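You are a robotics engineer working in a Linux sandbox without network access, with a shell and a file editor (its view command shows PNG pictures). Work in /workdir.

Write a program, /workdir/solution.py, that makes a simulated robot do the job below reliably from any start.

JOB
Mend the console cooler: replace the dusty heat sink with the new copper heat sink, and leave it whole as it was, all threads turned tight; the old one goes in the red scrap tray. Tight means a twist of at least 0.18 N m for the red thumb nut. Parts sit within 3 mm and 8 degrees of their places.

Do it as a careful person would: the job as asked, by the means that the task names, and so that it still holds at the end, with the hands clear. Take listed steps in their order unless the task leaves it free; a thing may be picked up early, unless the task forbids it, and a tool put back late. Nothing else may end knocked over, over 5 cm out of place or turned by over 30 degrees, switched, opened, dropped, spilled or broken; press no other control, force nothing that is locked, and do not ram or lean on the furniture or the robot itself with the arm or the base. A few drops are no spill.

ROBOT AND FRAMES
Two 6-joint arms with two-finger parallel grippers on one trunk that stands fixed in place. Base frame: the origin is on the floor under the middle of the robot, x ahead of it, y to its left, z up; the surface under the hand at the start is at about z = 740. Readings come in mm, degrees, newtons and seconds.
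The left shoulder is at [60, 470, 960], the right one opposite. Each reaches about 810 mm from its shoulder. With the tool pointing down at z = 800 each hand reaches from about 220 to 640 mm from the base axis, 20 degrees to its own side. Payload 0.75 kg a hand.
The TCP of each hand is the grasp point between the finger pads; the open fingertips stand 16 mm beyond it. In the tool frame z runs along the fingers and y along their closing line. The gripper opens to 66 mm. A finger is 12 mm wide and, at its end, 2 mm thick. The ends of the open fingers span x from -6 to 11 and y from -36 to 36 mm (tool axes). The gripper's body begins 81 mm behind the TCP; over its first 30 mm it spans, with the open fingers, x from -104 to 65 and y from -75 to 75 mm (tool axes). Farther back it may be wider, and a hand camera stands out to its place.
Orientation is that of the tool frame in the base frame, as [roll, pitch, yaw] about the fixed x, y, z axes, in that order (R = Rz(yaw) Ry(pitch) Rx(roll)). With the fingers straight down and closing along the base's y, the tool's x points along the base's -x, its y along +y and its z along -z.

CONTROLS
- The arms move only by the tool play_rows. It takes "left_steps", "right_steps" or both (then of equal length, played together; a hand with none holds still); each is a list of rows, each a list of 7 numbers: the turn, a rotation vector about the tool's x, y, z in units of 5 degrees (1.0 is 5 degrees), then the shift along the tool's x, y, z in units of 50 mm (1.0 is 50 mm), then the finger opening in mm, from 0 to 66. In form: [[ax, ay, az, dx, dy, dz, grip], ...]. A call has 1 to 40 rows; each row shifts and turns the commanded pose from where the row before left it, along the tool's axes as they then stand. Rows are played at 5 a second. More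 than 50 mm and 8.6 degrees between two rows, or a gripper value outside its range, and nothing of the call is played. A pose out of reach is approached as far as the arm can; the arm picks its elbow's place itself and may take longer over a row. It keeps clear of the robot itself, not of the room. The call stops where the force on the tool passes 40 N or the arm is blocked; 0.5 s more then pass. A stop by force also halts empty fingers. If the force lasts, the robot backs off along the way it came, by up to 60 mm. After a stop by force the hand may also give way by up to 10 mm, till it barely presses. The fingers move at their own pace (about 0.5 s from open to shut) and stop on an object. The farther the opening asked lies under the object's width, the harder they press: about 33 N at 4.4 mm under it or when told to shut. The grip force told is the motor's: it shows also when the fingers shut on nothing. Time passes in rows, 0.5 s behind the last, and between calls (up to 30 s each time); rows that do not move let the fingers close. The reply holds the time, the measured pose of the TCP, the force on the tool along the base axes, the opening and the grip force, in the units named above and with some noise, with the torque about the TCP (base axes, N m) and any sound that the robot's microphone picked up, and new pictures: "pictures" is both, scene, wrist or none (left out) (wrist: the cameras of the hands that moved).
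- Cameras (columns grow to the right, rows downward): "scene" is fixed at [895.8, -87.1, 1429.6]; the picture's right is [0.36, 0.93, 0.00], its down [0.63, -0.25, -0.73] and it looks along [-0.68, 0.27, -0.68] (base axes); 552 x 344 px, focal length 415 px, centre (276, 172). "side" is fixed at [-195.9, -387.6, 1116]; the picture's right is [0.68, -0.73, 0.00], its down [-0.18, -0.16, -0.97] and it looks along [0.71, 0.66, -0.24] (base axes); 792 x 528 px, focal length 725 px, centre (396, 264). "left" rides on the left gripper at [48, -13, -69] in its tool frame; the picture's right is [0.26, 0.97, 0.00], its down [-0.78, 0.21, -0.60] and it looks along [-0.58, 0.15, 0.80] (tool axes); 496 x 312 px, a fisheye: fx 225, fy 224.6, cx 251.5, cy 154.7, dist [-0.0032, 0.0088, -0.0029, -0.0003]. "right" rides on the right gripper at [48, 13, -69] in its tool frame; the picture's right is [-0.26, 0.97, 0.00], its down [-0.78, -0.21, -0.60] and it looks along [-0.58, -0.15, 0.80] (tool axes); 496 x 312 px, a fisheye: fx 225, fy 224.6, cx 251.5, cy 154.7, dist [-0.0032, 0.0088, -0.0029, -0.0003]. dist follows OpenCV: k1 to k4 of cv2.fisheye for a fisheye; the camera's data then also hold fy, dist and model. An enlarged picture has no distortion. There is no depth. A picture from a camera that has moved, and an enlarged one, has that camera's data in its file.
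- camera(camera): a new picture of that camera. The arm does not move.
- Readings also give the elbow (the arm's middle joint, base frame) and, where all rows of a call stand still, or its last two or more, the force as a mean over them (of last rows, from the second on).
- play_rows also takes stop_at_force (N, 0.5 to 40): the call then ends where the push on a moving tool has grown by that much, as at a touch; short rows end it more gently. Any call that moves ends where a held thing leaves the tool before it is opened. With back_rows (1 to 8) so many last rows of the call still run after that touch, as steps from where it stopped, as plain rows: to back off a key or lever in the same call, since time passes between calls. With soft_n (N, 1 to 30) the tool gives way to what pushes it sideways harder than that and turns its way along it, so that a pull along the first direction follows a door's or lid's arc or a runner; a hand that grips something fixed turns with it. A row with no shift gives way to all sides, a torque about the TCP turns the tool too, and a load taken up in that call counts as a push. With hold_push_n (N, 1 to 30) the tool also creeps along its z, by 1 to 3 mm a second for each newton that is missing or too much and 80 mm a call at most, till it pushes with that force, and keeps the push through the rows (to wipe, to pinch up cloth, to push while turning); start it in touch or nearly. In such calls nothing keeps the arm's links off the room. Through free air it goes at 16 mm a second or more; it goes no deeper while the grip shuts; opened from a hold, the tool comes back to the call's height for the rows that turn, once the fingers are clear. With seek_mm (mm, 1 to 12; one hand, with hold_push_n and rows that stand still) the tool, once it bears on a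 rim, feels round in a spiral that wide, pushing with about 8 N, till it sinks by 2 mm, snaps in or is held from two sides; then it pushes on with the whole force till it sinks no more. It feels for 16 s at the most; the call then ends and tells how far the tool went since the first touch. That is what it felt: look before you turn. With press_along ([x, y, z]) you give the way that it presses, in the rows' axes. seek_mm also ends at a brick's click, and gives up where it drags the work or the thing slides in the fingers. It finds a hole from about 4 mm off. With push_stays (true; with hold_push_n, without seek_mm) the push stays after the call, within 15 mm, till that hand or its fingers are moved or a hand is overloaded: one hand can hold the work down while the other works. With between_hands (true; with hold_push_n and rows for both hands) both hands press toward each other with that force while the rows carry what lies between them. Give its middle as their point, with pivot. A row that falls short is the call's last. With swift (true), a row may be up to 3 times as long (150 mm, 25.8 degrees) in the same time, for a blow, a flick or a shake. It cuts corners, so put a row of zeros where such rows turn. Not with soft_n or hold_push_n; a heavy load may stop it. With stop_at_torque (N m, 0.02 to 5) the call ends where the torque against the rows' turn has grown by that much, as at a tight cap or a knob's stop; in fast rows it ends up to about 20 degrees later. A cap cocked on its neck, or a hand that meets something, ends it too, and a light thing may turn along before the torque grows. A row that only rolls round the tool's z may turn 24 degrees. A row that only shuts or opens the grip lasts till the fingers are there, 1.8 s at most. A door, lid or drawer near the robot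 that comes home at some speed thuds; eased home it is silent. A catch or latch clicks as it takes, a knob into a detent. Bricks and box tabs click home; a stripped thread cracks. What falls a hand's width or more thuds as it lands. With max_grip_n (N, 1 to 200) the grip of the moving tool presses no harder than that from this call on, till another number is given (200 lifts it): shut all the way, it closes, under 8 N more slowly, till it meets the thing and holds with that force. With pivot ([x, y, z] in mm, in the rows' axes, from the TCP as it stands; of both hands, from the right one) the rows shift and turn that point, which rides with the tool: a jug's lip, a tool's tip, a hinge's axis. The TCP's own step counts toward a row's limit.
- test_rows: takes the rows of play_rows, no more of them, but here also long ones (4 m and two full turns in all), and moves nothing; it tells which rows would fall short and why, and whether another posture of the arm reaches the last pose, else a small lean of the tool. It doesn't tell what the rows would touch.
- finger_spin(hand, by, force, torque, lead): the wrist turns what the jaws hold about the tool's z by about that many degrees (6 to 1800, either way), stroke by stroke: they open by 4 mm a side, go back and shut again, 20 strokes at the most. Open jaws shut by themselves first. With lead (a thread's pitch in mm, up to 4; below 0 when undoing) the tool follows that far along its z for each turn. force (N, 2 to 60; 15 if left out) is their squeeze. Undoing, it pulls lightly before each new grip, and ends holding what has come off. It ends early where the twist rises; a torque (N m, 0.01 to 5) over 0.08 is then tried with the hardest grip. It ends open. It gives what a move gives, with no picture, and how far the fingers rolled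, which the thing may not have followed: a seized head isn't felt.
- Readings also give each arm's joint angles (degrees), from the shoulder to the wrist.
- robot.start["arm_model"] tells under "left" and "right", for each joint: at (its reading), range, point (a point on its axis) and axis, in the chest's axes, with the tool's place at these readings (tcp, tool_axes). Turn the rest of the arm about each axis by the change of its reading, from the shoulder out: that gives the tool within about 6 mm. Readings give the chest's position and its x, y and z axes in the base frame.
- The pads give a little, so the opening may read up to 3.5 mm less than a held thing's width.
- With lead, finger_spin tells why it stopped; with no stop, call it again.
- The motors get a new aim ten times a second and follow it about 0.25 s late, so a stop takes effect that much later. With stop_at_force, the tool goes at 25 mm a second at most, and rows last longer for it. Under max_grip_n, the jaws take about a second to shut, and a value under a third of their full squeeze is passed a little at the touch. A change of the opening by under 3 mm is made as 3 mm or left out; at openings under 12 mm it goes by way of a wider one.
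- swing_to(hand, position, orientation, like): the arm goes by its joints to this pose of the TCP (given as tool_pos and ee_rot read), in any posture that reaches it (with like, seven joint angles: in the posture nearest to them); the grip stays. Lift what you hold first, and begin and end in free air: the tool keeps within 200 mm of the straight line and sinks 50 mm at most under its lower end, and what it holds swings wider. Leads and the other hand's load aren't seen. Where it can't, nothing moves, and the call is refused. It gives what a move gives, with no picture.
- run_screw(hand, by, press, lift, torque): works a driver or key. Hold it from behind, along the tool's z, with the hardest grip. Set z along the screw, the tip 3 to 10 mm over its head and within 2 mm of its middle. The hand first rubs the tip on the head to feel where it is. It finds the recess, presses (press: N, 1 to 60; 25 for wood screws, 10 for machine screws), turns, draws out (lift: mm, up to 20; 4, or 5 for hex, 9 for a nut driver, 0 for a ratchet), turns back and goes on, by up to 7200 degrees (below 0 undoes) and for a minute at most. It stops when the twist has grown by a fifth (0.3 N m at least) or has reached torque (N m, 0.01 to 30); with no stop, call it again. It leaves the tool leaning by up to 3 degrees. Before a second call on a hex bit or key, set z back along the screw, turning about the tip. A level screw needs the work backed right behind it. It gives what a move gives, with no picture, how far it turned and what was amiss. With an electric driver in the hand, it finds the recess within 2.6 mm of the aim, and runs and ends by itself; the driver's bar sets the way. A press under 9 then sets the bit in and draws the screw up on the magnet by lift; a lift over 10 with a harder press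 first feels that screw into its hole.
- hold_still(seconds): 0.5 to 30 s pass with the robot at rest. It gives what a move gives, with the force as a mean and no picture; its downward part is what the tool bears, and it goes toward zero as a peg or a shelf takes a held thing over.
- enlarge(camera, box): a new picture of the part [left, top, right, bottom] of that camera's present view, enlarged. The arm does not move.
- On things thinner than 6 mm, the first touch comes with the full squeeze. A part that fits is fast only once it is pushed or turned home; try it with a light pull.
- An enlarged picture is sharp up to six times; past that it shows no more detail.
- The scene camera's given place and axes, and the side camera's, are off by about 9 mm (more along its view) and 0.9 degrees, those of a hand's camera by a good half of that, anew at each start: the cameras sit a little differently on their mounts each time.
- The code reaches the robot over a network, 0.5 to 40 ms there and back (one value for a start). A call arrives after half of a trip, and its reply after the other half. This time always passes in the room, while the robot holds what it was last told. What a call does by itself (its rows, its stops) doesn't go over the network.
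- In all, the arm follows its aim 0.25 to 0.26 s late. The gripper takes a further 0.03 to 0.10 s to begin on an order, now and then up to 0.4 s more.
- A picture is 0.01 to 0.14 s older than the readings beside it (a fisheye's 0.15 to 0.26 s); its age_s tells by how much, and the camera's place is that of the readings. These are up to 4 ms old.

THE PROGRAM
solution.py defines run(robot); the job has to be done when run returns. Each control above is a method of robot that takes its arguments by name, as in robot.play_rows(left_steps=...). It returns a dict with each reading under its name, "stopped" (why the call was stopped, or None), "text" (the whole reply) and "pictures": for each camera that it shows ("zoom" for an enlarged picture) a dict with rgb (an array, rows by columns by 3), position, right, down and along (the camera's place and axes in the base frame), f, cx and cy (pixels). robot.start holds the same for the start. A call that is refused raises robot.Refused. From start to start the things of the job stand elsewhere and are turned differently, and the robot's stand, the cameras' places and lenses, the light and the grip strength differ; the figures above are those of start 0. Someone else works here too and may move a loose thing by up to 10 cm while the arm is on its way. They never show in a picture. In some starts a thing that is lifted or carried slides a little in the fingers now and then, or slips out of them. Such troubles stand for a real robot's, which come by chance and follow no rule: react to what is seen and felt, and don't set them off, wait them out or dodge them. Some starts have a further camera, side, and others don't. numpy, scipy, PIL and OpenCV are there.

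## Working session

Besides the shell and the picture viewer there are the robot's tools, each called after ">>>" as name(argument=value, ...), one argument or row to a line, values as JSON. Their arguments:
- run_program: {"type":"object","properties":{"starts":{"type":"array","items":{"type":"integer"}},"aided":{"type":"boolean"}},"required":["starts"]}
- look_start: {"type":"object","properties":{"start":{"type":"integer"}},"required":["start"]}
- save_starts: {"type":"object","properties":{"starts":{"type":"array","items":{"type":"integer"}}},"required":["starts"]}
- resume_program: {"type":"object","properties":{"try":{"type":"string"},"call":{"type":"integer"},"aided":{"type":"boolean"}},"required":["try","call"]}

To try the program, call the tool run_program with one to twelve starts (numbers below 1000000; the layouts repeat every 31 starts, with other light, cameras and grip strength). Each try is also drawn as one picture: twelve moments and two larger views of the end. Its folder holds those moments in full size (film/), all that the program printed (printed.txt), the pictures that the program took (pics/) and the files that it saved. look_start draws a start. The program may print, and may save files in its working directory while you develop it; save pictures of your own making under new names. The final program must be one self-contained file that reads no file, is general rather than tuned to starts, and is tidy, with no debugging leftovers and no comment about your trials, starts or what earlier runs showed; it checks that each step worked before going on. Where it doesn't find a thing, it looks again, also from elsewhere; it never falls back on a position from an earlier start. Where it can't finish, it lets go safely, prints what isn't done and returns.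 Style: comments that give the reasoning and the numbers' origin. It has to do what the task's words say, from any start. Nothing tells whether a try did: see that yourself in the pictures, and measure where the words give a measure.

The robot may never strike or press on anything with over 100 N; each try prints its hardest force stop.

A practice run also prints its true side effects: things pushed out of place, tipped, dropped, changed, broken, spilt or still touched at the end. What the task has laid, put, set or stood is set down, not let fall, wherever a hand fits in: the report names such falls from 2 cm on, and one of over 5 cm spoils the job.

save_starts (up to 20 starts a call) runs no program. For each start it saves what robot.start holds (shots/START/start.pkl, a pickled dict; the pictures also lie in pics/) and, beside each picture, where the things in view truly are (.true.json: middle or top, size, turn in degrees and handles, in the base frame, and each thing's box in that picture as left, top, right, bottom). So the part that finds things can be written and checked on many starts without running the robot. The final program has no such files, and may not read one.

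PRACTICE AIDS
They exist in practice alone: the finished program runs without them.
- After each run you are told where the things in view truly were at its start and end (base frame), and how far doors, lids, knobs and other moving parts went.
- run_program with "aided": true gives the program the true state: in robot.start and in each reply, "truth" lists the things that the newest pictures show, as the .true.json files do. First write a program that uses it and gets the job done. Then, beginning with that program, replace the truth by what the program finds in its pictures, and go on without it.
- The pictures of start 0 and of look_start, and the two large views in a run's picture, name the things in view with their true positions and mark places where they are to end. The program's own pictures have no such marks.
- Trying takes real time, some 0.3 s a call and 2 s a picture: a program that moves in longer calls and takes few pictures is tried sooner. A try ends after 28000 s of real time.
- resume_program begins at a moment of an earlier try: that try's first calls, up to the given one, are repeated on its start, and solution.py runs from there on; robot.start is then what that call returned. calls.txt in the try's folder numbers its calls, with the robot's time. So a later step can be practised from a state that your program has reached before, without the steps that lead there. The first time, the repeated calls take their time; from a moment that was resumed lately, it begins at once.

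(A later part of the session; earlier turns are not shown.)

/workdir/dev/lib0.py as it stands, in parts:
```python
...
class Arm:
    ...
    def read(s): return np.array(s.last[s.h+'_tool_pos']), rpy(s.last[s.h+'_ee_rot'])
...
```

>>> run_program(
  starts=[390,421,405,414,385,389,394,399,401,375,397,377],
  aided=true,
)

```text
start 390: the program ran to its end; ended at 447 s after 307 calls; force stops 0; side effects: console bar is still touched; picture: runs/054_start390/film.png
truly, at the start (base frame, mm): open games console middle [455.0, 58.0, 801.0], turned -86.0 degrees; copper heat sink middle [534.0, -161.0, 768.0], turned -96.0 degrees; blue air collar middle [460.0, 58.0, 813.0], turned -86.0 degrees; processor fan middle [460.0, 58.0, 822.0], turned -86.0 degrees; clamp bar middle [460.0, 58.0, 834.0], turned -86.0 degrees; red thumb nut middle [457.0, 106.0, 846.0], turned -86.0 degrees; red thumb nut middle [464.0, 10.0, 846.0], turned -86.0 degrees; dusty heat sink middle [460.0, 58.0, 787.0], turned -86.0 degrees; scrap tray top [517.0, 301.0, 756.0], turned -91.0 degrees; red scrap tray middle [517.0, 301.0, 766.0], turned -91.0 degrees; beige job board middle [459.0, 56.0, 746.0], turned -91.0 degrees
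truly, at the end (base frame, mm): open games console middle [454.0, 59.0, 801.0], turned -85.0 degrees; copper heat sink middle [534.0, -162.0, 768.0], turned -96.0 degrees; blue air collar middle [459.0, 60.0, 813.0], turned -85.0 degrees; processor fan middle [458.0, 60.0, 822.0], turned -85.0 degrees; clamp bar middle [623.0, 391.0, 878.0], turned -91.0 degrees; red thumb nut middle [477.0, 208.0, 759.0], turned 134.0 degrees; red thumb nut middle [623.0, 254.0, 747.0], turned 159.0 degrees; dusty heat sink middle [459.0, 60.0, 787.0], turned -85.0 degrees; scrap tray top [517.0, 301.0, 756.0], turned -91.0 degrees; red scrap tray middle [517.0, 301.0, 766.0], turned -91.0 degrees; beige job board middle [459.0, 56.0, 746.0], turned -91.0 degrees; console cooler leaflet middle [778.0, 12.0, 873.0], turned -97.0 degrees
Trying again: the fingers slid off the second thumb nut
Trying again: the second thumb nut is not where it was
Trying again: the clamp bar did not land where the ground should be
Trying again: there is no place for the clamp bar
Trying again: there is no place for the clamp bar
Trying again: there is no place for the clamp bar
Trying again: there is no place for the clamp bar
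Trying again: there is no place for the clamp bar
Trying again: there is no place for the clamp bar
Trying again: there is no place for the clamp bar
Trying again: there is no place for the clamp bar
take off the clamp bar
  plan',t.name,o[0].side,'lean %.0f'%(180-tilt_of(o[1])),o[2][:3,3].round(),'%.0f'%yaw_of(o[2]),o[3]); return o
  File "solution.py", line 1465, in plan
    raise Trouble(f'there is no place for the {thing.name}') if self.held else Lost(thing)
<run_path>.Trouble: there is no place for the clamp bar

cpu 27.03175153

start 421: the program ran to its end; ended at 1450 s after 1139 calls; force stops 0; side effects: none; picture: runs/054_start421/film.png
truly, at the start (base frame, mm): open games console middle [455.0, 57.0, 801.0], turned -86.0 degrees; copper heat sink middle [534.0, -162.0, 768.0], turned -96.0 degrees; blue air collar middle [460.0, 58.0, 813.0], turned -86.0 degrees; processor fan middle [460.0, 58.0, 822.0], turned -86.0 degrees; clamp bar middle [460.0, 58.0, 834.0], turned -86.0 degrees; red thumb nut middle [457.0, 106.0, 846.0], turned -86.0 degrees; red thumb nut middle [464.0, 10.0, 846.0], turned -86.0 degrees; dusty heat sink middle [460.0, 58.0, 787.0], turned -86.0 degrees; scrap tray top [517.0, 301.0, 756.0], turned -91.0 degrees; beige job board middle [459.0, 56.0, 746.0], turned -91.0 degrees; red scrap tray middle [517.0, 301.0, 766.0], turned -91.0 degrees
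truly, at the end (base frame, mm): open games console middle [450.0, 62.0, 801.0], turned -84.0 degrees; copper heat sink middle [455.0, 63.0, 787.0], turned -84.0 degrees; blue air collar middle [455.0, 62.0, 813.0], turned -84.0 degrees; processor fan middle [455.0, 61.0, 822.0], turned -84.0 degrees; clamp bar middle [455.0, 62.0, 834.0], turned -84.0 degrees; red thumb nut middle [450.0, 110.0, 846.0], turned 92.0 degrees; red thumb nut middle [459.0, 14.0, 846.0], turned 95.0 degrees; dusty heat sink middle [517.0, 300.0, 772.0], turned 164.0 degrees; scrap tray top [517.0, 300.0, 756.0], turned -91.0 degrees; red scrap tray middle [517.0, 300.0, 766.0], turned -91.0 degrees
done
cpu 48.201837010000006

start 405: the program ran to its end; ended at 1483 s after 1093 calls; force stops 0; side effects: none; picture: runs/054_start405/film.png
truly, at the start (base frame, mm): open games console middle [355.0, -2.0, 801.0], turned -91.0 degrees; copper heat sink middle [398.0, -171.0, 768.0], turned 10.0 degrees; blue air collar middle [360.0, -2.0, 813.0], turned -91.0 degrees; processor fan middle [360.0, -2.0, 822.0], turned -91.0 degrees; clamp bar middle [360.0, -2.0, 834.0], turned -91.0 degrees; red thumb nut middle [361.0, 46.0, 846.0], turned -91.0 degrees; red thumb nut middle [358.0, -50.0, 846.0], turned -91.0 degrees; dusty heat sink middle [360.0, -2.0, 787.0], turned -91.0 degrees; scrap tray top [455.0, 241.0, 756.0], turned -96.0 degrees; beige job board middle [375.0, 3.0, 746.0], turned -96.0 degrees; red scrap tray middle [455.0, 241.0, 766.0], turned -96.0 degrees; console cooler leaflet middle [677.0, 8.0, 873.0], turned -93.0 degrees
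truly, at the end (base frame, mm): open games console middle [351.0, -2.0, 801.0], turned -92.0 degrees; copper heat sink middle [356.0, -2.0, 787.0], turned 88.0 degrees; blue air collar middle [357.0, -1.0, 813.0], turned -92.0 degrees; processor fan middle [357.0, -1.0, 822.0], turned -92.0 degrees; clamp bar middle [356.0, -1.0, 834.0], turned -92.0 degrees; red thumb nut middle [357.0, 46.0, 846.0], turned -157.0 degrees; red thumb nut middle [355.0, -50.0, 846.0], turned -34.0 degrees; dusty heat sink middle [456.0, 241.0, 772.0], turned 145.0 degrees; scrap tray top [455.0, 241.0, 756.0], turned -96.0 degrees; red scrap tray middle [455.0, 241.0, 766.0], turned -96.0 degrees
done
cpu 63.250903797

start 414: the program ran to its end; ended at 1691 s after 1241 calls; force stops 0; side effects: none; picture: runs/054_start414/film.png
truly, at the start (base frame, mm): open games console middle [372.0, 8.0, 801.0], turned -105.0 degrees; copper heat sink middle [493.0, -239.0, 766.0], turned 120.0 degrees; blue air collar middle [377.0, 6.0, 813.0], turned -105.0 degrees; processor fan middle [377.0, 6.0, 822.0], turned -105.0 degrees; clamp bar middle [377.0, 6.0, 834.0], turned -105.0 degrees; red thumb nut middle [389.0, 53.0, 846.0], turned -105.0 degrees; red thumb nut middle [365.0, -40.0, 846.0], turned -105.0 degrees; dusty heat sink middle [377.0, 6.0, 787.0], turned -105.0 degrees; scrap tray top [461.0, 256.0, 756.0], turned -95.0 degrees; beige job board middle [385.0, 17.0, 746.0], turned -95.0 degrees; red scrap tray middle [461.0, 256.0, 766.0], turned -95.0 degrees; console cooler leaflet middle [654.0, 31.0, 873.0], turned -90.0 degrees
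truly, at the end (base frame, mm): open games console middle [367.0, 11.0, 801.0], turned -103.0 degrees; copper heat sink middle [372.0, 10.0, 787.0], turned -103.0 degrees; blue air collar middle [372.0, 10.0, 813.0], turned -103.0 degrees; processor fan middle [372.0, 11.0, 822.0], turned -103.0 degrees; clamp bar middle [371.0, 10.0, 834.0], turned -103.0 degrees; red thumb nut middle [382.0, 57.0, 846.0], turned 134.0 degrees; red thumb nut middle [361.0, -37.0, 846.0], turned 39.0 degrees; dusty heat sink middle [463.0, 254.0, 772.0], turned 145.0 degrees; scrap tray top [461.0, 257.0, 756.0], turned -95.0 degrees; red scrap tray middle [461.0, 257.0, 766.0], turned -95.0 degrees
Trying again: the dusty heat sink hangs on a stud
Trying again: the first thumb nut is not where it was
done
cpu 161.507606913

start 385: the program ran to its end; ended at 1427 s after 1109 calls; force stops 0; side effects: none; picture: runs/054_start385/film.png
truly, at the start (base frame, mm): open games console middle [364.0, 104.0, 801.0], turned -94.0 degrees; copper heat sink middle [377.0, -57.0, 768.0], turned 144.0 degrees; blue air collar middle [369.0, 103.0, 813.0], turned -94.0 degrees; processor fan middle [369.0, 103.0, 822.0], turned -94.0 degrees; clamp bar middle [369.0, 103.0, 834.0], turned -94.0 degrees; red thumb nut middle [372.0, 151.0, 846.0], turned -94.0 degrees; red thumb nut middle [366.0, 55.0, 846.0], turned -94.0 degrees; dusty heat sink middle [369.0, 103.0, 787.0], turned -94.0 degrees; scrap tray top [429.0, 297.0, 756.0], turned -92.0 degrees; beige job board middle [368.0, 53.0, 746.0], turned -92.0 degrees; red scrap tray middle [429.0, 297.0, 766.0], turned -92.0 degrees; console cooler leaflet middle [676.0, 102.0, 873.0], turned -99.0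 degrees
truly, at the end (base frame, mm): open games console middle [360.0, 106.0, 801.0], turned -94.0 degrees; copper heat sink middle [365.0, 105.0, 787.0], turned -94.0 degrees; blue air collar middle [366.0, 105.0, 813.0], turned -94.0 degrees; processor fan middle [366.0, 104.0, 822.0], turned -94.0 degrees; clamp bar middle [365.0, 105.0, 834.0], turned -94.0 degrees; red thumb nut middle [368.0, 153.0, 846.0], turned 133.0 degrees; red thumb nut middle [362.0, 57.0, 846.0], turned -28.0 degrees; dusty heat sink middle [431.0, 296.0, 772.0], turned -32.0 degrees; scrap tray top [430.0, 296.0, 756.0], turned -91.0 degrees; red scrap tray middle [430.0, 296.0, 766.0], turned -91.0 degrees
done
cpu 64.77786800800001

start 389: the program ran to its end; ended at 1222 s after 928 calls; force stops 0; side effects: none; picture: runs/054_start389/film.png
truly, at the start (base frame, mm): open games console middle [361.0, -135.0, 801.0], turned -133.0 degrees; copper heat sink middle [258.0, -269.0, 768.0], turned -37.0 degrees; blue air collar middle [365.0, -138.0, 813.0], turned -133.0 degrees; processor fan middle [365.0, -138.0, 822.0], turned -133.0 degrees; clamp bar middle [365.0, -138.0, 834.0], turned -133.0 degrees; red thumb nut middle [397.0, -103.0, 846.0], turned -133.0 degrees; red thumb nut middle [332.0, -174.0, 846.0], turned -133.0 degrees; dusty heat sink middle [365.0, -138.0, 787.0], turned -133.0 degrees; scrap tray top [553.0, -36.0, 756.0], turned -135.0 degrees; console cooler leaflet middle [562.0, -399.0, 873.0], turned -152.0 degrees; red scrap tray middle [553.0, -36.0, 766.0], turned -135.0 degrees; beige job board middle [340.0, -169.0, 746.0], turned -135.0 degrees
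truly, at the end (base frame, mm): open games console middle [358.0, -136.0, 801.0], turned -133.0 degrees; copper heat sink middle [362.0, -140.0, 787.0], turned 47.0 degrees; blue air collar middle [362.0, -140.0, 813.0], turned -133.0 degrees; processor fan middle [362.0, -139.0, 822.0], turned -133.0 degrees; clamp bar middle [362.0, -139.0, 834.0], turned -133.0 degrees; red thumb nut middle [395.0, -105.0, 846.0], turned 60.0 degrees; red thumb nut middle [329.0, -175.0, 846.0], turned -84.0 degrees; dusty heat sink middle [556.0, -34.0, 772.0], turned 59.0 degrees; scrap tray top [553.0, -36.0, 756.0], turned -135.0 degrees; console cooler leaflet middle [562.0, -399.0, 873.0], turned -152.0 degrees; beige job board middle [340.0, -169.0, 746.0], turned -135.0 degrees
Trying again: the copper heat sink cannot be gripped as planned
done
cpu 61.028755341

start 394: the program ran to its end; ended at 1422 s after 1069 calls; force stops 0; side effects: none; picture: runs/054_start394/film.png
truly, at the start (base frame, mm): open games console middle [357.0, 28.0, 801.0], turned -87.0 degrees; copper heat sink middle [464.0, -182.0, 768.0], turned 62.0 degrees; blue air collar middle [362.0, 28.0, 813.0], turned -87.0 degrees; processor fan middle [362.0, 28.0, 822.0], turned -87.0 degrees; clamp bar middle [362.0, 28.0, 834.0], turned -87.0 degrees; red thumb nut middle [359.0, 76.0, 846.0], turned -87.0 degrees; red thumb nut middle [365.0, -20.0, 846.0], turned -87.0 degrees; dusty heat sink middle [362.0, 28.0, 787.0], turned -87.0 degrees; scrap tray top [419.0, 282.0, 756.0], turned -89.0 degrees; red scrap tray middle [419.0, 282.0, 766.0], turned -89.0 degrees; beige job board middle [367.0, 36.0, 746.0], turned -89.0 degrees; console cooler leaflet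 middle [663.0, 105.0, 873.0], turned -93.0 degrees
truly, at the end (base frame, mm): open games console middle [354.0, 25.0, 801.0], turned -88.0 degrees; copper heat sink middle [360.0, 25.0, 787.0], turned 92.0 degrees; blue air collar middle [360.0, 24.0, 813.0], turned -88.0 degrees; processor fan middle [360.0, 24.0, 822.0], turned -88.0 degrees; clamp bar middle [360.0, 24.0, 834.0], turned -89.0 degrees; red thumb nut middle [358.0, 73.0, 846.0], turned 89.0 degrees; red thumb nut middle [361.0, -23.0, 846.0], turned 89.0 degrees; dusty heat sink middle [421.0, 282.0, 772.0], turned -29.0 degrees; scrap tray top [420.0, 282.0, 756.0], turned -89.0 degrees; red scrap tray middle [420.0, 282.0, 766.0], turned -89.0 degrees
done
cpu 68.47110259700001

start 399: the program ran to its end; ended at 1289 s after 959 calls; force stops 0; side effects: none; picture: runs/054_start399/film.png
truly, at the start (base frame, mm): open games console middle [344.0, -25.0, 801.0], turned -94.0 degrees; copper heat sink middle [445.0, -221.0, 768.0], turned -3.0 degrees; blue air collar middle [349.0, -25.0, 813.0], turned -94.0 degrees; processor fan middle [349.0, -25.0, 822.0], turned -94.0 degrees; clamp bar middle [349.0, -25.0, 834.0], turned -94.0 degrees; red thumb nut middle [352.0, 23.0, 846.0], turned -94.0 degrees; red thumb nut middle [345.0, -73.0, 846.0], turned -94.0 degrees; dusty heat sink middle [349.0, -25.0, 787.0], turned -94.0 degrees; scrap tray top [398.0, 238.0, 756.0], turned -89.0 degrees; red scrap tray middle [398.0, 238.0, 766.0], turned -89.0 degrees; beige job board middle [348.0, -8.0, 746.0], turned -89.0 degrees; console cooler leaflet middle [643.0, -23.0, 873.0], turned -89.0 degrees
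truly, at the end (base frame, mm): open games console middle [343.0, -25.0, 801.0], turned -94.0 degrees; copper heat sink middle [349.0, -25.0, 787.0], turned 86.0 degrees; blue air collar middle [349.0, -25.0, 813.0], turned -94.0 degrees; processor fan middle [349.0, -25.0, 822.0], turned -94.0 degrees; clamp bar middle [349.0, -25.0, 834.0], turned -94.0 degrees; red thumb nut middle [352.0, 23.0, 846.0], turned 57.0 degrees; red thumb nut middle [345.0, -73.0, 846.0], turned 92.0 degrees; dusty heat sink middle [404.0, 235.0, 772.0], turned 152.0 degrees; scrap tray top [399.0, 237.0, 756.0], turned -89.0 degrees; red scrap tray middle [399.0, 237.0, 766.0], turned -89.0 degrees
done
cpu 55.348511999

start 401: the program ran to its end; ended at 1528 s after 1132 calls; force stops 0; side effects: none; picture: runs/054_start401/film.png
truly, at the start (base frame, mm): open games console middle [370.0, 25.0, 801.0], turned -97.0 degrees; copper heat sink middle [453.0, -146.0, 768.0], turned -86.0 degrees; blue air collar middle [375.0, 24.0, 813.0], turned -97.0 degrees; processor fan middle [375.0, 24.0, 822.0], turned -97.0 degrees; clamp bar middle [375.0, 24.0, 834.0], turned -97.0 degrees; red thumb nut middle [381.0, 72.0, 846.0], turned -97.0 degrees; red thumb nut middle [370.0, -24.0, 846.0], turned -97.0 degrees; dusty heat sink middle [375.0, 24.0, 787.0], turned -97.0 degrees; scrap tray top [418.0, 278.0, 756.0], turned -86.0 degrees; beige job board middle [381.0, 29.0, 746.0], turned -86.0 degrees; red scrap tray middle [418.0, 278.0, 766.0], turned -86.0 degrees; console cooler leaflet middle [682.0, 103.0, 873.0], turned -97.0 degrees
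truly, at the end (base frame, mm): open games console middle [369.0, 25.0, 801.0], turned -96.0 degrees; copper heat sink middle [374.0, 25.0, 787.0], turned 84.0 degrees; blue air collar middle [374.0, 24.0, 813.0], turned -96.0 degrees; processor fan middle [374.0, 24.0, 822.0], turned -96.0 degrees; clamp bar middle [375.0, 24.0, 834.0], turned -96.0 degrees; red thumb nut middle [379.0, 73.0, 846.0], turned 179.0 degrees; red thumb nut middle [369.0, -23.0, 846.0], turned 20.0 degrees; dusty heat sink middle [419.0, 277.0, 772.0], turned -26.0 degrees; scrap tray top [418.0, 277.0, 756.0], turned -86.0 degrees; red scrap tray middle [418.0, 277.0, 766.0], turned -86.0 degrees
done
cpu 69.085700802

start 375: the program ran to its end; ended at 1450 s after 1170 calls; force stops 0; side effects: none; picture: runs/054_start375/film.png
truly, at the start (base frame, mm): open games console middle [430.0, -160.0, 801.0], turned -146.0 degrees; copper heat sink middle [322.0, -398.0, 768.0], turned 125.0 degrees; blue air collar middle [433.0, -164.0, 813.0], turned -146.0 degrees; processor fan middle [433.0, -164.0, 822.0], turned -146.0 degrees; clamp bar middle [433.0, -164.0, 834.0], turned -146.0 degrees; red thumb nut middle [473.0, -137.0, 846.0], turned -146.0 degrees; red thumb nut middle [393.0, -191.0, 846.0], turned -146.0 degrees; dusty heat sink middle [433.0, -164.0, 787.0], turned -146.0 degrees; scrap tray top [641.0, -77.0, 756.0], turned -140.0 degrees; beige job board middle [418.0, -193.0, 746.0], turned -140.0 degrees; red scrap tray middle [641.0, -77.0, 766.0], turned -140.0 degrees; console cooler leaflet middle [611.0, -430.0, 873.0], turned -144.0 degrees
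truly, at the end (base frame, mm): open games console middle [429.0, -161.0, 801.0], turned -147.0 degrees; copper heat sink middle [432.0, -165.0, 787.0], turned -147.0 degrees; blue air collar middle [433.0, -165.0, 813.0], turned -147.0 degrees; processor fan middle [433.0, -164.0, 822.0], turned -147.0 degrees; clamp bar middle [433.0, -165.0, 834.0], turned -147.0 degrees; red thumb nut middle [472.0, -139.0, 846.0], turned -108.0 degrees; red thumb nut middle [392.0, -191.0, 846.0], turned -105.0 degrees; dusty heat sink middle [643.0, -74.0, 772.0], turned 130.0 degrees; scrap tray top [641.0, -77.0, 756.0], turned -140.0 degrees; beige job board middle [418.0, -193.0, 746.0], turned -140.0 degrees; console cooler leaflet middle [611.0, -430.0, 873.0], turned -144.0 degrees
done
cpu 63.623547455

start 397: the program ran to its end; ended at 1349 s after 1007 calls; force stops 0; side effects: none; picture: runs/054_start397/film.png
truly, at the start (base frame, mm): open games console middle [351.0, -133.0, 801.0], turned -138.0 degrees; copper heat sink middle [244.0, -445.0, 768.0], turned 140.0 degrees; blue air collar middle [355.0, -136.0, 813.0], turned -138.0 degrees; processor fan middle [355.0, -136.0, 822.0], turned -138.0 degrees; clamp bar middle [355.0, -136.0, 834.0], turned -138.0 degrees; red thumb nut middle [390.0, -104.0, 846.0], turned -138.0 degrees; red thumb nut middle [319.0, -169.0, 846.0], turned -138.0 degrees; dusty heat sink middle [355.0, -136.0, 787.0], turned -138.0 degrees; scrap tray top [540.0, -41.0, 756.0], turned -134.0 degrees; console cooler leaflet middle [569.0, -383.0, 873.0], turned -134.0 degrees; red scrap tray middle [540.0, -41.0, 766.0], turned -134.0 degrees; beige job board middle [332.0, -181.0, 746.0],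 turned -134.0 degrees
truly, at the end (base frame, mm): open games console middle [351.0, -134.0, 801.0], turned -138.0 degrees; copper heat sink middle [354.0, -137.0, 787.0], turned -138.0 degrees; blue air collar middle [355.0, -137.0, 813.0], turned -138.0 degrees; processor fan middle [355.0, -137.0, 822.0], turned -138.0 degrees; clamp bar middle [354.0, -137.0, 834.0], turned -138.0 degrees; red thumb nut middle [389.0, -105.0, 846.0], turned 162.0 degrees; red thumb nut middle [318.0, -170.0, 846.0], turned 85.0 degrees; dusty heat sink middle [537.0, -40.0, 772.0], turned 17.0 degrees; scrap tray top [540.0, -41.0, 756.0], turned -133.0 degrees; console cooler leaflet middle [569.0, -383.0, 873.0], turned -134.0 degrees; beige job board middle [331.0, -181.0, 746.0], turned -134.0 degrees
done
cpu 55.403443197

start 377: the program ran to its end; ended at 1465 s after 1130 calls; force stops 0; side effects: none; picture: runs/054_start377/film.png
truly, at the start (base frame, mm): open games console middle [358.0, -128.0, 801.0], turned -133.0 degrees; copper heat sink middle [273.0, -431.0, 764.0], turned 38.0 degrees; blue air collar middle [362.0, -131.0, 813.0], turned -133.0 degrees; processor fan middle [362.0, -131.0, 822.0], turned -133.0 degrees; clamp bar middle [362.0, -131.0, 834.0], turned -133.0 degrees; red thumb nut middle [395.0, -96.0, 846.0], turned -133.0 degrees; red thumb nut middle [329.0, -166.0, 846.0], turned -133.0 degrees; dusty heat sink middle [362.0, -131.0, 787.0], turned -133.0 degrees; scrap tray top [529.0, -43.0, 756.0], turned -133.0 degrees; console cooler leaflet middle [554.0, -426.0, 873.0], turned -147.0 degrees; beige job board middle [321.0, -184.0, 746.0], turned -133.0 degrees; red scrap tray middle [529.0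, -43.0, 766.0], turned -133.0 degrees
truly, at the end (base frame, mm): open games console middle [357.0, -131.0, 801.0], turned -133.0 degrees; copper heat sink middle [360.0, -134.0, 787.0], turned 47.0 degrees; blue air collar middle [360.0, -135.0, 813.0], turned -134.0 degrees; processor fan middle [359.0, -135.0, 822.0], turned -134.0 degrees; clamp bar middle [361.0, -135.0, 834.0], turned -133.0 degrees; red thumb nut middle [393.0, -99.0, 846.0], turned 1.0 degrees; red thumb nut middle [327.0, -169.0, 846.0], turned -83.0 degrees; dusty heat sink middle [531.0, -40.0, 772.0], turned 17.0 degrees; scrap tray top [529.0, -44.0, 756.0], turned -133.0 degrees; console cooler leaflet middle [554.0, -426.0, 873.0], turned -147.0 degrees; beige job board middle [321.0, -184.0, 746.0], turned -133.0 degrees
Trying again: the clamp bar is not where it was
done
cpu 62.250093082
```

```bash
cd /workdir/runs; awk '/STEP take off the clamp bar/{f=1} f' 054_start390/log.txt | cut -c1-300 | head -40
```

```text
 277   407 STEP take off the clamp bar
 277   407   plan clamp bar left lean 6 [626. 395. 740.] -90 True
 282   415   fit p39 console 0.85 526 moved [-0.1 -0.3 -0.2  0.  -0.   0. ]
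 286   418   lower None 2:-0.0(-0.3,0.7)1 0:-1.3(-0.3,0.4)-4
 288   421   grip 15.2 19.2 [-3.9, 4.1, -0.2] [462.7  68.1 849.2]
 289   422   lift miss [-0.2 -0.1 -1.2] [3.4, -3.6, -6.3] 15.2
 290   423   lift miss [-0.2 -0.3 -3.2] [5.0, -4.2, -8.3] 15.2
 291   424   lift miss [-0.2 -0.2 -3. ] [2.4, -2.3, -7.6] 15.2
 292   426   lift miss [ 0.  -0.4 -4. ] [1.9, -1.6, -6.3] 15.2
 293   427   lift miss [-0.3  0.3 -1.6] [1.0, -1.9, -5.7] 15.2
 297   433   held p40 clamp bar 0.85 209 moved [ 1.6  0.   0.4  0.  -0.6  0.3]
 303   440   lower None 37:36.6(-1.6,-0.3)2 29:30.5(0.0,0.5)2 21:24.8(2.3,0.4)2 13:18.9(3.6,0.1)2 5:10.1(3.6,0.4)2
 305   442   lower 7.8 2:7.8(2.6,0.4)2 -1:4.9(1.5,0.3)-4
 305   442 RECOVER the clamp bar did not land where the ground should be | console 454 59 801 y-85 t0; copper 534 -162 768 y-96 t0; collar 459 60 813 y-85 t0; fan 458 60 822 y-85 t0; bar 625 392 748 y-91 t1; nut 477 208 759 y134 t0; nut 623 254 747 y159 t0; dusty  459 60 787 y-85 t0; tray 517 301 76
 306   444   lift miss [-0.5 -0.3  0.8] [7.6, -0.6, -6.1] 15.2
 307   447 RECOVER there is no place for the clamp bar | console 454 59 801 y-85 t0; copper 534 -162 768 y-96 t0; collar 459 60 813 y-85 t0; fan 458 60 822 y-85 t0; bar 623 391 878 y-91 t1; nut 477 208 759 y134 t0; nut 623 254 747 y159 t0; dusty  459 60 787 y-85 t0; tray 517 301 766 y-91 t0
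 307   447 RECOVER there is no place for the clamp bar | console 454 59 801 y-85 t0; copper 534 -162 768 y-96 t0; collar 459 60 813 y-85 t0; fan 458 60 822 y-85 t0; bar 623 391 878 y-91 t1; nut 477 208 759 y134 t0; nut 623 254 747 y159 t0; dusty  459 60 787 y-85 t0; tray 517 301 766 y-91 t0
 307   447 RECOVER there is no place for the clamp bar | console 454 59 801 y-85 t0; copper 534 -162 768 y-96 t0; collar 459 60 813 y-85 t0; fan 458 60 822 y-85 t0; bar 623 391 878 y-91 t1; nut 477 208 759 y134 t0; nut 623 254 747 y159 t0; dusty  459 60 787 y-85 t0; tray 517 301 766 y-91 t0
 307   447 RECOVER there is no place for the clamp bar | console 454 59 801 y-85 t0; copper 534 -162 768 y-96 t0; collar 459 60 813 y-85 t0; fan 458 60 822 y-85 t0; bar 623 391 878 y-91 t1; nut 477 208 759 y134 t0; nut 623 254 747 y159 t0; dusty  459 60 787 y-85 t0; tray 517 301 766 y-91 t0
 307   447 RECOVER there is no place for the clamp bar | console 454 59 801 y-85 t0; copper 534 -162 768 y-96 t0; collar 459 60 813 y-85 t0; fan 458 60 822 y-85 t0; bar 623 391 878 y-91 t1; nut 477 208 759 y134 t0; nut 623 254 747 y159 t0; dusty  459 60 787 y-85 t0; tray 517 301 766 y-91 t0
 307   447 RECOVER there is no place for the clamp bar | console 454 59 801 y-85 t0; copper 534 -162 768 y-96 t0; collar 459 60 813 y-85 t0; fan 458 60 822 y-85 t0; bar 623 391 878 y-91 t1; nut 477 208 759 y134 t0; nut 623 254 747 y159 t0; dusty  459 60 787 y-85 t0; tray 517 301 766 y-91 t0
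 307   447 RECOVER there is no place for the clamp bar | console 454 59 801 y-85 t0; copper 534 -162 768 y-96 t0; collar 459 60 813 y-85 t0; fan 458 60 822 y-85 t0; bar 623 391 878 y-91 t1; nut 477 208 759 y134 t0; nut 623 254 747 y159 t0; dusty  459 60 787 y-85 t0; tray 517 301 766 y-91 t0
 307   447 RECOVER there is no place for the clamp bar | console 454 59 801 y-85 t0; copper 534 -162 768 y-96 t0; collar 459 60 813 y-85 t0; fan 458 60 822 y-85 t0; bar 623 391 878 y-91 t1; nut 477 208 759 y134 t0; nut 623 254 747 y159 t0; dusty  459 60 787 y-85 t0; tray 517 301 766 y-91 t0
 307   447 Traceback (most recent call last):
  File "solution.py", line 2120, in run
    say('STEP',name); W.persist(*step)
                      ~~~~~~~~~^^^^^^^
  File "solution.py", line 1721, in persist
    raise trouble or Trouble('ten attempts did not do it')
  File "solution.py", line 1717, in persist
    if attempt(*details):
       ~~~~~~~^^^^^^^^^^
  File "solution.py", line 1678, in move_once
    arm, grasp, place, last = self.plan(thing, goals and goals())
                              ~~~~~~~~~^^^^^^^^^^^^^^^^^^^^^^^^^^
  File "solution.py", line 2045, in plan_
    o=_plan(W,t,g); say('  plan',t.name,o[0].side,'lean %.0f'%(180-tilt_of(o[1])),o[2][:3,3].round(),'%.0f'%yaw_of(o[2]),o[3]); return o
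  File "solution.py", line 1465, in plan
    raise Trouble(f'there is no place for the {thing.name}') if self.held else Lost(thing)
<run_path>.Trouble: there is no place for the clamp bar
```

```bash
cd /workdir/runs; grep -B12 -A8 "hangs on" 054_start414/log.txt | cut -c1-250; grep -h "TURN\|on_head True" 054_start*/log.txt | sed 's/console [^|]*bar [^;]*;//' | cut -c1-150;  grep -B8 -A6 "RECOVER the first" 054_start414/log.txt | cut -c1-250; grep -B8 -A3 "RECOVER" 054_start389/log.txt | cut -c1-200
```

```text
 476   704   lower None 37:35.7(-0.2,-0.2)3 29:28.2(0.4,-0.3)3 21:20.1(0.6,-0.3)4 13:11.5(0.2,-0.7)3 5:4.6(0.1,-0.8)2
 481   709   lower -2.0 2:0.7(0.1,-1.0)4 -1:-1.6(0.4,-1.2)5 -4:-1.7(0.5,-1.1)8 -7:-2.0(1.8,-0.3)12 -10:-1.9(2.2,0.0)2
 483   711 STEP put the dusty heat sink in the tray
 483   711   plan dusty heat sink left lean 0 [467. 254. 754.] 146 True
 485   718   plan dusty heat sink left lean 0 [467. 254. 754.] 146 True
 490   727   fit p99 console 0.75 568 moved [-0.4  0.2 -0.1 -0.   0.   0.1]
 494   730   lower None 2:2.5(-1.1,1.2)2 0:-0.9(-0.4,-0.5)2
 496   733   grip 53.8 18.6 [2.7, -4.8, -0.1] [381.6   9.4 801.5]
 497   734   lift miss [-0.5  0.3 -1.8] [-1.2, 1.4, -5.6] 53.8
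 498   735   lift miss [-0.7  0.5 -4.7] [4.4, -7.0, -8.9] 53.8
 499   736   lift miss [-0.6  0.4 -6.6] [6.8, -11.0, -10.6] 53.8
 502   739   lower None 2.93762:2.4(-0.4,0.7)-3 1.46881:0.9(0.2,0.4)3 0:0.2(-0.0,0.5)3
 504   741 RECOVER the dusty heat sink hangs on a stud | console 371 9 801 y-104 t0; copper 494 -239 766 y120 t16; collar 608 -276 750 y-95 t0; fan 313 -222 759 y10 t0; bar 413 -174 756 y-155 t0; nut 374 372 747 y48 t0; nut 317 -144 759 y65 t0; dusty
 505   743   lift miss [-0.7  0.6 -1.7] [2.9, -3.8, -6.2] 65.6
 510   751   fit p100 console 0.90 925 moved [ 1.2 -0.6  0.4 -0.   0.  -0.1]
 510   751   fit p100 dusty heat sink 0.73 1023 moved [-1.5 -0.7  0.6 -1.5  2.  -0.1]
 514   756   cand p101 dusty heat sink [('0.32', 375, 6), ('0.29', 190, -128), ('0.29', 190, -85), ('0.25', 330, 19)]
 516   758   fit p102 dusty heat sink 0.76 1023 moved [ 1.1 -4.2  0.   0.8 -0.7  2.7]
 516   758   plan dusty heat sink left lean 0 [467. 254. 754.] 146 True
 521   769   fit p103 console 0.75 586 moved [-1.2  0.4 -0.4  0.1 -0.   0. ]
 525   773   lower None 2:0.9(1.4,-0.2)2 0:-0.3(-0.2,0.4)1
 576   720 TURN OVER
 629   808 TURNED  nut 316 -640 748 y-61 t180; nut 297 -233 759 y-105 t0; dusty  643 -74 772 y130 t0
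 646   828 on_head True
 646   828 TURN OVER
 701   905 TURNED  nut 315 -639 747 y96 t0; nut 297 -233 759 y-105 t0; dusty  643 -74 772 y130 t0
 578   758 TURN OVER
 636   850 TURNED  nut 295 -717 748 y-136 t180; nut 347 -393 747 y26 t0; dusty  531 -40 772 y17 t0
 655   875 on_head True
 655   875 TURN OVER
 712   960 TURNED  nut 294 -719 747 y-43 t0; nut 347 -393 747 y26 t0; dusty  531 -40 772 y17 t0
 576   777 TURN OVER
 626   844 TURNED  nut 486 466 747 y133 t180; nut 531 411 747 y73 t0; dusty  432 295 772 y-32 t0; tray 430 296 766 y-91 t0
 643   865 on_head True
 643   865 TURN OVER
 694   931 TURNED  nut 487 467 747 y-137 t0; nut 531 411 747 y73 t0; dusty  432 295 772 y-32 t0; tray 430 296 766 y-91 t0
 594   785 TURN OVER
 651   868 TURNED  nut 541 425 747 y90 t180; nut 404 -136 759 y99 t0; dusty  421 281 772 y-29 t0; tray 420 281 766 y-89 t0
 668   887 on_head True
 668   887 TURN OVER
 721   960 TURNED  nut 541 423 747 y-179 t0; nut 404 -136 759 y99 t0; dusty  421 281 772 y-29 t0; tray 420 281 766 y-89 t0
 547   733 TURN OVER
 599   821 TURNED  nut 337 -681 747 y-29 t180; nut 360 -399 747 y114 t0; dusty  538 -40 772 y17 t0
 616   843 on_head True
 616   843 TURN OVER
 670   924 TURNED  nut 364 -674 747 y110 t0; nut 360 -399 747 y114 t0; dusty  538 -40 772 y17 t0
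 598   807 TURN OVER
 656   890 TURNED  nut 419 393 747 y35 t180; nut 323 -138 759 y67 t0; dusty  419 277 772 y-26 t0; tray 418 278 766 y-86 t0
 673   910 on_head True
 673   910 TURN OVER
 728   989 TURNED  nut 310 282 759 y-100 t0; nut 323 -138 759 y67 t0; dusty  419 277 772 y-26 t0; tray 418 278 766 y-86 t0
 610   830 TURN OVER
 667   915 TURNED  nut 353 234 759 y98 t180; nut 288 -262 759 y-15 t0; dusty  456 241 772 y145 t0; tray 455 241 766 y-96 t0
 684   936 on_head True
 684   936 TURN OVER
 742  1013 TURNED  nut 352 227 759 y-115 t0; nut 288 -262 759 y-15 t0; dusty  456 241 772 y145 t0; tray 455 241 766 y-96 t0
 738  1020 TURN OVER
 789  1092 TURNED  nut 372 370 748 y99 t180; nut 317 -144 759 y65 t0; dusty  463 254 772 y145 t0; tray 461 257 766 y-95 t0
 831  1141 on_head True
 831  1141 TURN OVER
 884  1209 TURNED  nut 372 369 747 y-170 t0; nut 317 -144 759 y65 t0; dusty  463 254 772 y145 t0; tray 461 257 766 y-95 t0
 604   805 TURN OVER
 657   874 TURNED  nut 570 473 747 y135 t180; nut 625 255 747 y154 t0; dusty  517 300 772 y164 t0; tray 517 300 766 y-91 t0
 674   894 on_head True
 674   894 TURN OVER
 728   964 TURNED  nut 568 472 747 y-139 t0; nut 625 255 747 y154 t0; dusty  517 300 772 y164 t0; tray 517 300 766 y-91 t0
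 793  1099   fit p128 first thumb nut 0.48 215 moved [-3.7 -0.1  0.3  3.1  1.3 -0.2]
 796  1102   fit p129 first thumb nut 0.53 214 moved [ 0.4 -0.2 -1.4  0.2  0.2 -0. ]
 800  1106   lower None 2:1.7(1.0,0.8)4 0:-1.2(-0.2,0.2)3
 802  1108   grip 26.2 19.2 [-0.6, 1.1, 0.2] [378.9 370.  757.8]
 803  1109   lift miss [ 0.6 -0.2  0.4] [4.2, -1.1, -6.8] 26.2
 804  1110   lift miss [ 1.4 -0.6  0.2] [6.9, -2.3, -6.3] 26.2
 805  1111    TEXT stopped in row 3 (left hand): the held thing left the tool; the commanded pose is now the measured one []
 805  1111   lift miss [ 0.8 -0.   1.1] [-1.0, 0.4, -1.0] 15.4
 805  1111 RECOVER the first thumb nut is not where it was | console 371 9 801 y-104 t0; copper 376 8 787 y-104 t0; collar 376 8 813 y-104 t0; fan 376 9 822 y-104 t0; bar 375 8 834 y-104 t0; nut 374 371 748 y99 t180; nut 317 -144 759 y65 t0; dusty  4
 807  1114   lift miss [ 3.6 -1.4  5. ] [-0.1, -0.2, -7.2] 27.2
 812  1121   cand p130 first thumb nut [('0.45', 376, 367), ('0.18', 458, 277), ('0.18', 496, 280), ('0.07', 476, 295), ('0.06', 434, 275)]
 814  1122   fit p131 first thumb nut 0.54 222 moved [ 0.8  1.4  2.4  5.3  2.  -0.2]
 814  1122   plan first thumb nut left lean 0 [393.  53. 839.] 46 True
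 818  1127   fit p132 first thumb nut 0.52 215 moved [ 1.  -0.  -2.6 -1.7  3.9 -0.4]
 821  1130   fit p133 first thumb nut 0.50 213 moved [ 0.8  0.2 -1.1  0.2  0.2  0. ]
 363   541   fit p48 scrap tray 0.96 40 moved [-0.7 -1.2 -0.2 -0.3  0.2 -0.2]
 369   548   lower None 37:34.3(-0.7,-0.3)2 29:26.3(-1.4,0.1)1 21:15.2(-1.3,-2.4)0 13:10.1(-0.9,-0.9)0 5:2.3(-2.0,-0.5)2
 374   553   lower -1.2 2:-0.6(-0.7,-1.7)1 -1:-0.9(0.4,-1.0)3 -4:-1.0(0.8,-0.6)6 -7:-1.2(1.8,0.7)7 -10:-1.2(2.0,1.1)1
 378   556   fit p49 scrap tray 0.98 85 moved [ 0.1  0.1  0.6  0.  -0.1 -0. ]
 380   557   fit p50 dusty heat sink 0.76 891 moved [ 0.1  0.1  0.3  0.1  0.5 -0. ]
 380   557 STEP fit the copper heat sink
 380   557   plan copper heat sink right lean 0 [ 370. -140.  770.] 47 True
 385   569   fit p51 copper heat sink 0.80 682 moved [ 1.2 45.5 -0.1  0.5 -0.2 -0.2]
 385   569 RECOVER the copper heat sink cannot be gripped as planned | console 361 -135 801 y-133 t0; copper 231 -304 768 y-37 t0; collar 305 -593 750 y121 t0; fan 260 -674 747 y-134 t0; bar 481 -267 
 386   575   lift miss [1.2 0.9 4. ] [-0.3, 0.9, -7.1] 65.5
 387   576   plan copper heat sink right lean 27 [ 370. -140.  770.] -133 True
 392   588   fit p52 copper heat sink 0.79 892 moved [-1.4 -1.1  0.7 -0.2  1.5 -0.1]
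```

```bash
cd /workdir/dev; cat bm.py; python3 bm.py 054_start390 054_start421; cat > /tmp/low.py <<'E'
import glob,re,os,collections
n=0;ch=[]
for d in sorted(glob.glob('/workdir/runs/0[4-9]*_start*')):
    f=d+'/log.txt'
    if not os.path.exists(f): continue
    L=open(f).read().split('\n'); step=''
    for i,l in enumerate(L):
        if 'STEP' in l: step=l.split('STEP')[1]
        m=re.search(r'lower (-?[\d.]+) (.*)',l)
        if not m: continue
        st=[tuple(map(float,x)) for x in re.findall(r'(-?[\d.]+):(-?[\d.]+)\(.*?\)(-?\d+)',m.group(2))]
        n+=1
        if len(st)>=2 and abs(st[-1][1]-st[-2][1])<0.9 and st[-1][2]<st[-2][2]-1: st=st[:-1]   # the slack row
        elif len(st)>=2 and st[-1][2]<1 and st[-1][1]-st[-1][0]>0: st=st[:-1]
        h,o,p=st[-1]; moved=st[-2][1]-o if len(st)>1 else None
        if (moved is None or moved>=1) and p<=8: ch.append((d[-12:],step,l[12:].strip()[-150:]))
print(n,len(ch))
for c in ch: print(*c)
E
python3 /tmp/low.py | tail -45
```

```text
"bm.py runs: bare maps with the leaflet as noted (green) and true (red), spots (blue)"
from off import *
ims=[]
for run in sys.argv[1:]:
    dd=sorted(glob.glob('/workdir/runs/'+run+'*'))[0]; S=pickle.load(open(dd+'/states.pkl','rb')); s=S['take off the first thumb nut'][1]
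    im=cv2.cvtColor((s['bare']*200).astype(np.uint8),cv2.COLOR_GRAY2BGR); B=inv(s['things'][0][0])
    def poly(T,pts,col):
        p=apply(B@T,pts)[:,:2]; cv2.polylines(im,[np.int32((p-(-450,-120))/2)],True,col,1)
    poly(s['leaflet'],[(-215,0,0),(215,0,0),(215,195,0),(-215,195,0)],(0,255,0))
    L=pickle.load(open(dd+'/log.pkl','rb'))['log']
    for l in L[:60]:
        t=l['out'].get('truth') or []; t=t['things'] if isinstance(t,dict) else t
        x=[x for x in t if 'leaflet' in x['name']]
        if x: poly(pose(x[0]['centre'],(0,0,x[0]['yaw']))@shift(0,-96),[(-215,0,0),(215,0,0),(215,195,0),(-215,195,0)],(0,0,255)); break
    for t,v in zip(make_things(),s['things']):
        c=[(*c,0) for c in rect(0,0,*t.size[:2])]
        if v[2] is not None: poly(v[2],c,(255,100,0))
        if not v[1]: poly(v[0],c,(0,200,255))
    im=im[::-1].copy(); cv2.putText(im,run,(4,14),0,.45,(0,255,255),1,cv2.LINE_AA); ims.append(im)
grid(ims,3)
1392 41
/040_start10  put the dusty heat sink in the tray lower 18.6 37:32.9(-0.9,-1.1)-6 29:27.1(0.4,-2.2)0 21:22.0(0.8,-0.3)-1 13:18.6(3.5,1.4)2 5:18.6(3.7,1.4)-2
/040_start12  fit the copper heat sink lower 3.6 6:4.8(-0.1,0.1)-6 3:5.0(-0.5,0.4)-4 1:3.6(0.2,0.7)8 -1:4.9(0.4,0.9)-1
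/040_start12  fit the copper heat sink lower 3.3 6:4.5(0.1,0.1)-4 3:4.4(0.3,-0.0)-3 1:3.3(0.5,0.7)8 -1:2.9(0.2,0.3)-1
/040_start13  take off the second thumb nut 8)3 29:29.9(0.1,-0.4)4 21:23.2(1.3,-1.4)2 13:12.2(-1.3,0.7)2 5:7.3(-0.0,0.0)3 2:5.7(1.1,-0.6)2 -1:2.5(1.9,-0.1)3 -4:-0.1(1.6,-2.0)5 -7:-0.1(1.7,-2.0)1
/040_start14  take off the first thumb nut .4)3 29:26.5(-2.4,0.9)2 21:21.9(0.0,0.2)2 13:12.5(-2.2,1.2)3 5:5.4(0.3,0.4)2 2:3.1(0.8,-0.1)3 -1:0.9(1.9,-1.7)2 -4:-0.6(2.0,-1.5)8 -7:-0.5(1.9,-1.6)-1
s/040_start7  take off the clamp bar .7)3 29:29.0(-0.1,-0.3)2 21:23.8(2.1,1.4)3 13:12.5(-0.5,-0.1)4 5:5.1(-0.4,-0.4)3 2:2.9(-0.5,0.4)3 -1:1.0(0.8,1.1)3 -4:-0.3(3.5,0.7)5 -7:-0.3(3.5,0.7)1
/041_start16  fit the copper heat sink lower 4.4 6:7.4(0.4,-0.0)-0 3:7.6(1.4,0.9)-0 1:4.4(1.1,1.3)6 -1:9.1(1.9,2.5)-2
/041_start20  fit the clamp bar 21:23.8(0.8,0.7)-2 19:17.3(-0.1,-0.7)1 17:16.5(0.1,-0.8)0 15:13.8(0.1,-0.5)3 13:10.0(-0.8,-0.6)-0 7:10.1(-0.7,0.3)-4 3:8.6(0.4,1.1)1 1:10.7(0.4,1.0)-3
/041_start26  fit the copper heat sink lower 12.1 6:12.1(1.6,3.1)-2 3:12.2(1.8,3.4)-1
2_start10074  put the dusty heat sink in the tray lower 7.8 2:7.8(0.9,-0.7)2 -1:7.0(0.1,0.1)-3
2_start11089  put the dusty heat sink in the tray lower -1.5 2:1.1(0.8,-0.2)2 -1:-0.1(1.2,-0.3)8 -4:-1.5(1.8,-0.7)8 -7:-1.4(1.9,-0.6)-1
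2_start11089  fit the clamp bar lower 11.5 21:22.9(-0.2,0.1)-1 19:19.7(0.1,-0.6)3 17:18.7(0.3,0.3)1 15:17.3(0.1,0.7)4 13:14.1(-0.0,0.2)1 7:11.5(0.2,0.7)5 3:10.8(0.2,0.7)-3
2_start11089  fit the clamp bar 7.8 21:24.2(1.0,1.2)-2 19:17.1(-0.0,-0.5)2 17:19.9(0.6,0.8)-2 15:17.0(-0.7,0.6)-1 13:14.3(0.2,-0.6)2 7:10.4(0.1,0.5)3 3:7.8(0.2,0.6)3 1:9.6(0.1,0.8)-3
42_start3005  screw on the first thumb nut lower 5.7 12:12.3(0.3,0.4)2 10:10.4(0.0,0.2)2 8.9:9.4(-0.5,-0.4)3 6.9:9.3(-0.4,-0.6)4 4.9:6.7(-0.5,-0.4)4 2.9:5.7(-0.5,-0.9)7 0.9:5.7(-0.5,-0.9)-2
42_start6033  fit the copper heat sink lower 3.3 6:4.3(-0.1,-0.6)2 3:6.4(0.4,1.0)-4 1:4.5(0.4,1.6)-4 -1:3.3(0.9,1.0)8 -3:7.5(1.4,1.6)-2
42_start7047  put the dusty heat sink in the tray lower -2.3 2:1.9(0.5,0.2)1 -1:-1.3(0.3,-0.3)2 -4:-0.9(1.1,2.5)2 -7:-2.3(2.1,3.4)6 -10:-2.0(2.2,3.6)-2
42_start9068  take off the second thumb nut lower -1.0 2:3.3(0.6,0.7)2 -1:0.1(1.1,1.5)3 -4:-1.0(0.9,1.3)8 -7:-0.9(0.9,1.3)1
/043_start13  fit the air collar 46:46.4(0.6,0.7)4 44:42.4(-0.4,0.5)3 42:43.2(-0.4,0.4)1 40:39.7(-0.2,0.4)3 38:39.6(1.0,0.2)0 32:33.5(-0.2,0.4)3 26:30.7(1.2,-1.0)6 20:30.4(0.6,-1.0)-1
/043_start13  fit the clamp bar ,0.6)3 15:15.8(0.4,-0.2)0 13:12.0(-1.1,0.8)3 7:10.0(0.4,-0.3)2 3:3.9(-0.9,0.8)3 1:2.9(-0.3,0.0)0 -1:0.8(0.5,-0.1)0 -3:-0.6(0.0,0.2)8 -5:-0.6(0.0,0.2)0
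/043_start25  screw on the first thumb nut 12:11.7(0.3,-1.0)2 10:11.2(0.1,-0.5)-1 8.9:11.1(0.8,1.3)2 6.9:9.2(0.2,-0.3)3 4.9:8.6(0.8,0.2)3 2.9:5.9(0.6,0.8)4 0.9:4.7(0.7,0.6)6 -1.1:4.8(0.5,0.5)-4
045_start130  put the dusty heat sink in the tray lower -2.1 2:2.5(-0.1,0.8)2 -1:0.7(1.3,0.8)1 -4:-0.6(1.5,0.0)2 -7:-2.1(1.2,3.1)7 -10:-1.9(1.4,3.2)-2
049_start163  put the dusty heat sink in the tray lower -2.2 2:5.9(0.6,0.0)1 -1:1.5(-0.6,-0.9)2 -4:-0.6(1.9,2.3)1 -7:-2.2(2.8,2.6)3 -10:-2.2(2.7,2.4)-1
049_start168  fit the clamp bar 21.5(-0.9,-0.5)-2 19:19.5(-1.0,-0.3)3 17:19.0(-0.6,-0.0)-0 15:16.2(-0.0,-0.2)2 13:14.5(-0.5,0.5)0 7:9.9(0.1,-0.2)4 3:7.1(0.5,-0.8)3 1:7.2(-0.1,-0.1)-2
049_start173  fit the copper heat sink lower -0.6 6:4.3(-0.6,-0.7)-5 3:4.4(-0.0,-0.5)2 1:1.0(-0.5,-0.4)1 -1:1.2(0.0,0.5)1 -3:1.1(0.2,0.6)2 -5:-0.6(0.3,0.4)4 -7:-0.5(0.3,0.4)-2
050_start158  take off the clamp bar lower -0.2 2:4.2(1.2,1.1)2 -1:0.9(0.4,-0.5)3 -4:-0.2(2.4,0.0)5 -7:-0.3(2.3,0.0)-0
050_start160  put the dusty heat sink in the tray lower -2.4 2:-1.9(0.5,-0.6)0 -1:-1.6(0.2,0.8)-5 -4:-0.1(0.1,1.7)-4 -7:-2.4(1.5,2.3)7 -10:-1.4(1.0,2.8)-2
050_start162  put the dusty heat sink in the tray lower -4.4 2:3.7(0.4,-0.4)1 -1:-1.8(-0.3,-0.8)1 -4:-3.6(-0.6,-0.4)1 -7:-3.1(0.7,1.7)1 -10:-4.4(0.4,1.3)2
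050_start165  put the dusty heat sink in the tray lower 7.7 2:7.7(1.3,2.1)0 -1:7.4(1.2,2.0)-3
050_start193  put the dusty heat sink in the tray lower -5.2 2:1.9(-0.2,-0.6)2 -1:1.3(0.6,-0.1)2 -4:-2.4(0.8,-0.3)3 -7:-4.0(1.4,0.4)3 -10:-5.2(2.1,2.2)6
051_start321  take off the second thumb nut lower -1.5 2:4.0(0.5,-0.4)2 -1:1.9(2.1,1.2)3 -4:-1.5(0.5,-0.2)8 -7:-1.4(0.5,-0.2)-3
051_start321  fit the clamp bar lower 11.9 21:23.1(-0.2,1.6)2 19:21.5(0.0,0.8)2 17:19.0(0.5,0.2)3 15:15.0(-0.7,-0.5)-2 13:14.6(-0.7,-0.5)0 7:11.9(0.4,0.7)2 3:12.0(-0.3,-0.2)-4
051_start321  screw on the first thumb nut lower 6.8 12:11.1(0.1,0.0)3 10:10.9(0.1,0.0)0 8.9:10.9(0.8,-1.1)2 6.9:8.1(-0.1,0.8)4 4.9:8.0(0.4,-0.3)3 2.9:6.8(0.7,-0.5)5 0.9:5.8(0.5,-0.1)4
051_start328  fit the copper heat sink lower 4.3 6:7.4(1.0,0.6)-4 3:2.7(-0.1,-0.4)-0 1:5.6(1.2,1.5)0 -1:4.3(0.8,3.0)5 -3:4.4(0.6,2.9)-3
051_start337  take off the first thumb nut lower 1.9 2:3.0(0.2,-1.8)2 -1:1.9(-0.0,-1.3)8 -4:1.9(-0.0,-1.3)-0
052_start347  put the dusty heat sink in the tray lower -3.2 2:-0.9(-0.3,-1.0)-5 -1:-1.0(-0.3,-0.1)1 -4:-2.1(0.7,1.2)2 -7:-3.2(2.1,1.8)6 -10:-2.8(1.7,1.5)-1
052_start361  fit the air collar 4:45.7(-0.5,-0.1)-1 42:45.4(0.1,0.5)-1 40:38.2(-0.7,-0.2)2 38:37.4(-0.4,0.7)-1 32:32.5(0.4,0.1)3 26:26.8(0.6,0.8)3 20:25.3(0.7,0.8)0 14:25.3(0.7,0.8)0
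052_start363  fit the fan 0.1,0.7)-1 7:4.5(0.0,-0.9)2 5:7.0(0.6,-0.5)-1 3:3.7(0.6,-0.2)3 1:2.9(0.4,0.7)3 -1:2.5(-0.3,-0.7)0 -3:0.1(1.4,0.6)4 -5:-1.2(1.3,0.3)8 -7:-1.1(1.2,0.3)0
052_start369  take off the second thumb nut lower -0.4 2:3.5(-0.4,0.6)3 -1:0.8(0.3,0.7)4 -4:-0.4(0.6,1.1)7 -7:-0.3(0.6,1.1)1
054_start390  take off the clamp bar lower 7.8 2:7.8(2.6,0.4)2 -1:4.9(1.5,0.3)-4
054_start414  put the dusty heat sink in the tray lower 5.5 2:5.5(2.0,-0.9)6 -1:5.5(2.1,-1.0)-1
054_start421  take off the fan lower 0.2 2:3.3(0.5,-0.6)3 -1:1.2(2.5,-1.1)3 -4:0.2(2.8,-1.0)8 -7:0.1(2.9,-1.1)-2
```

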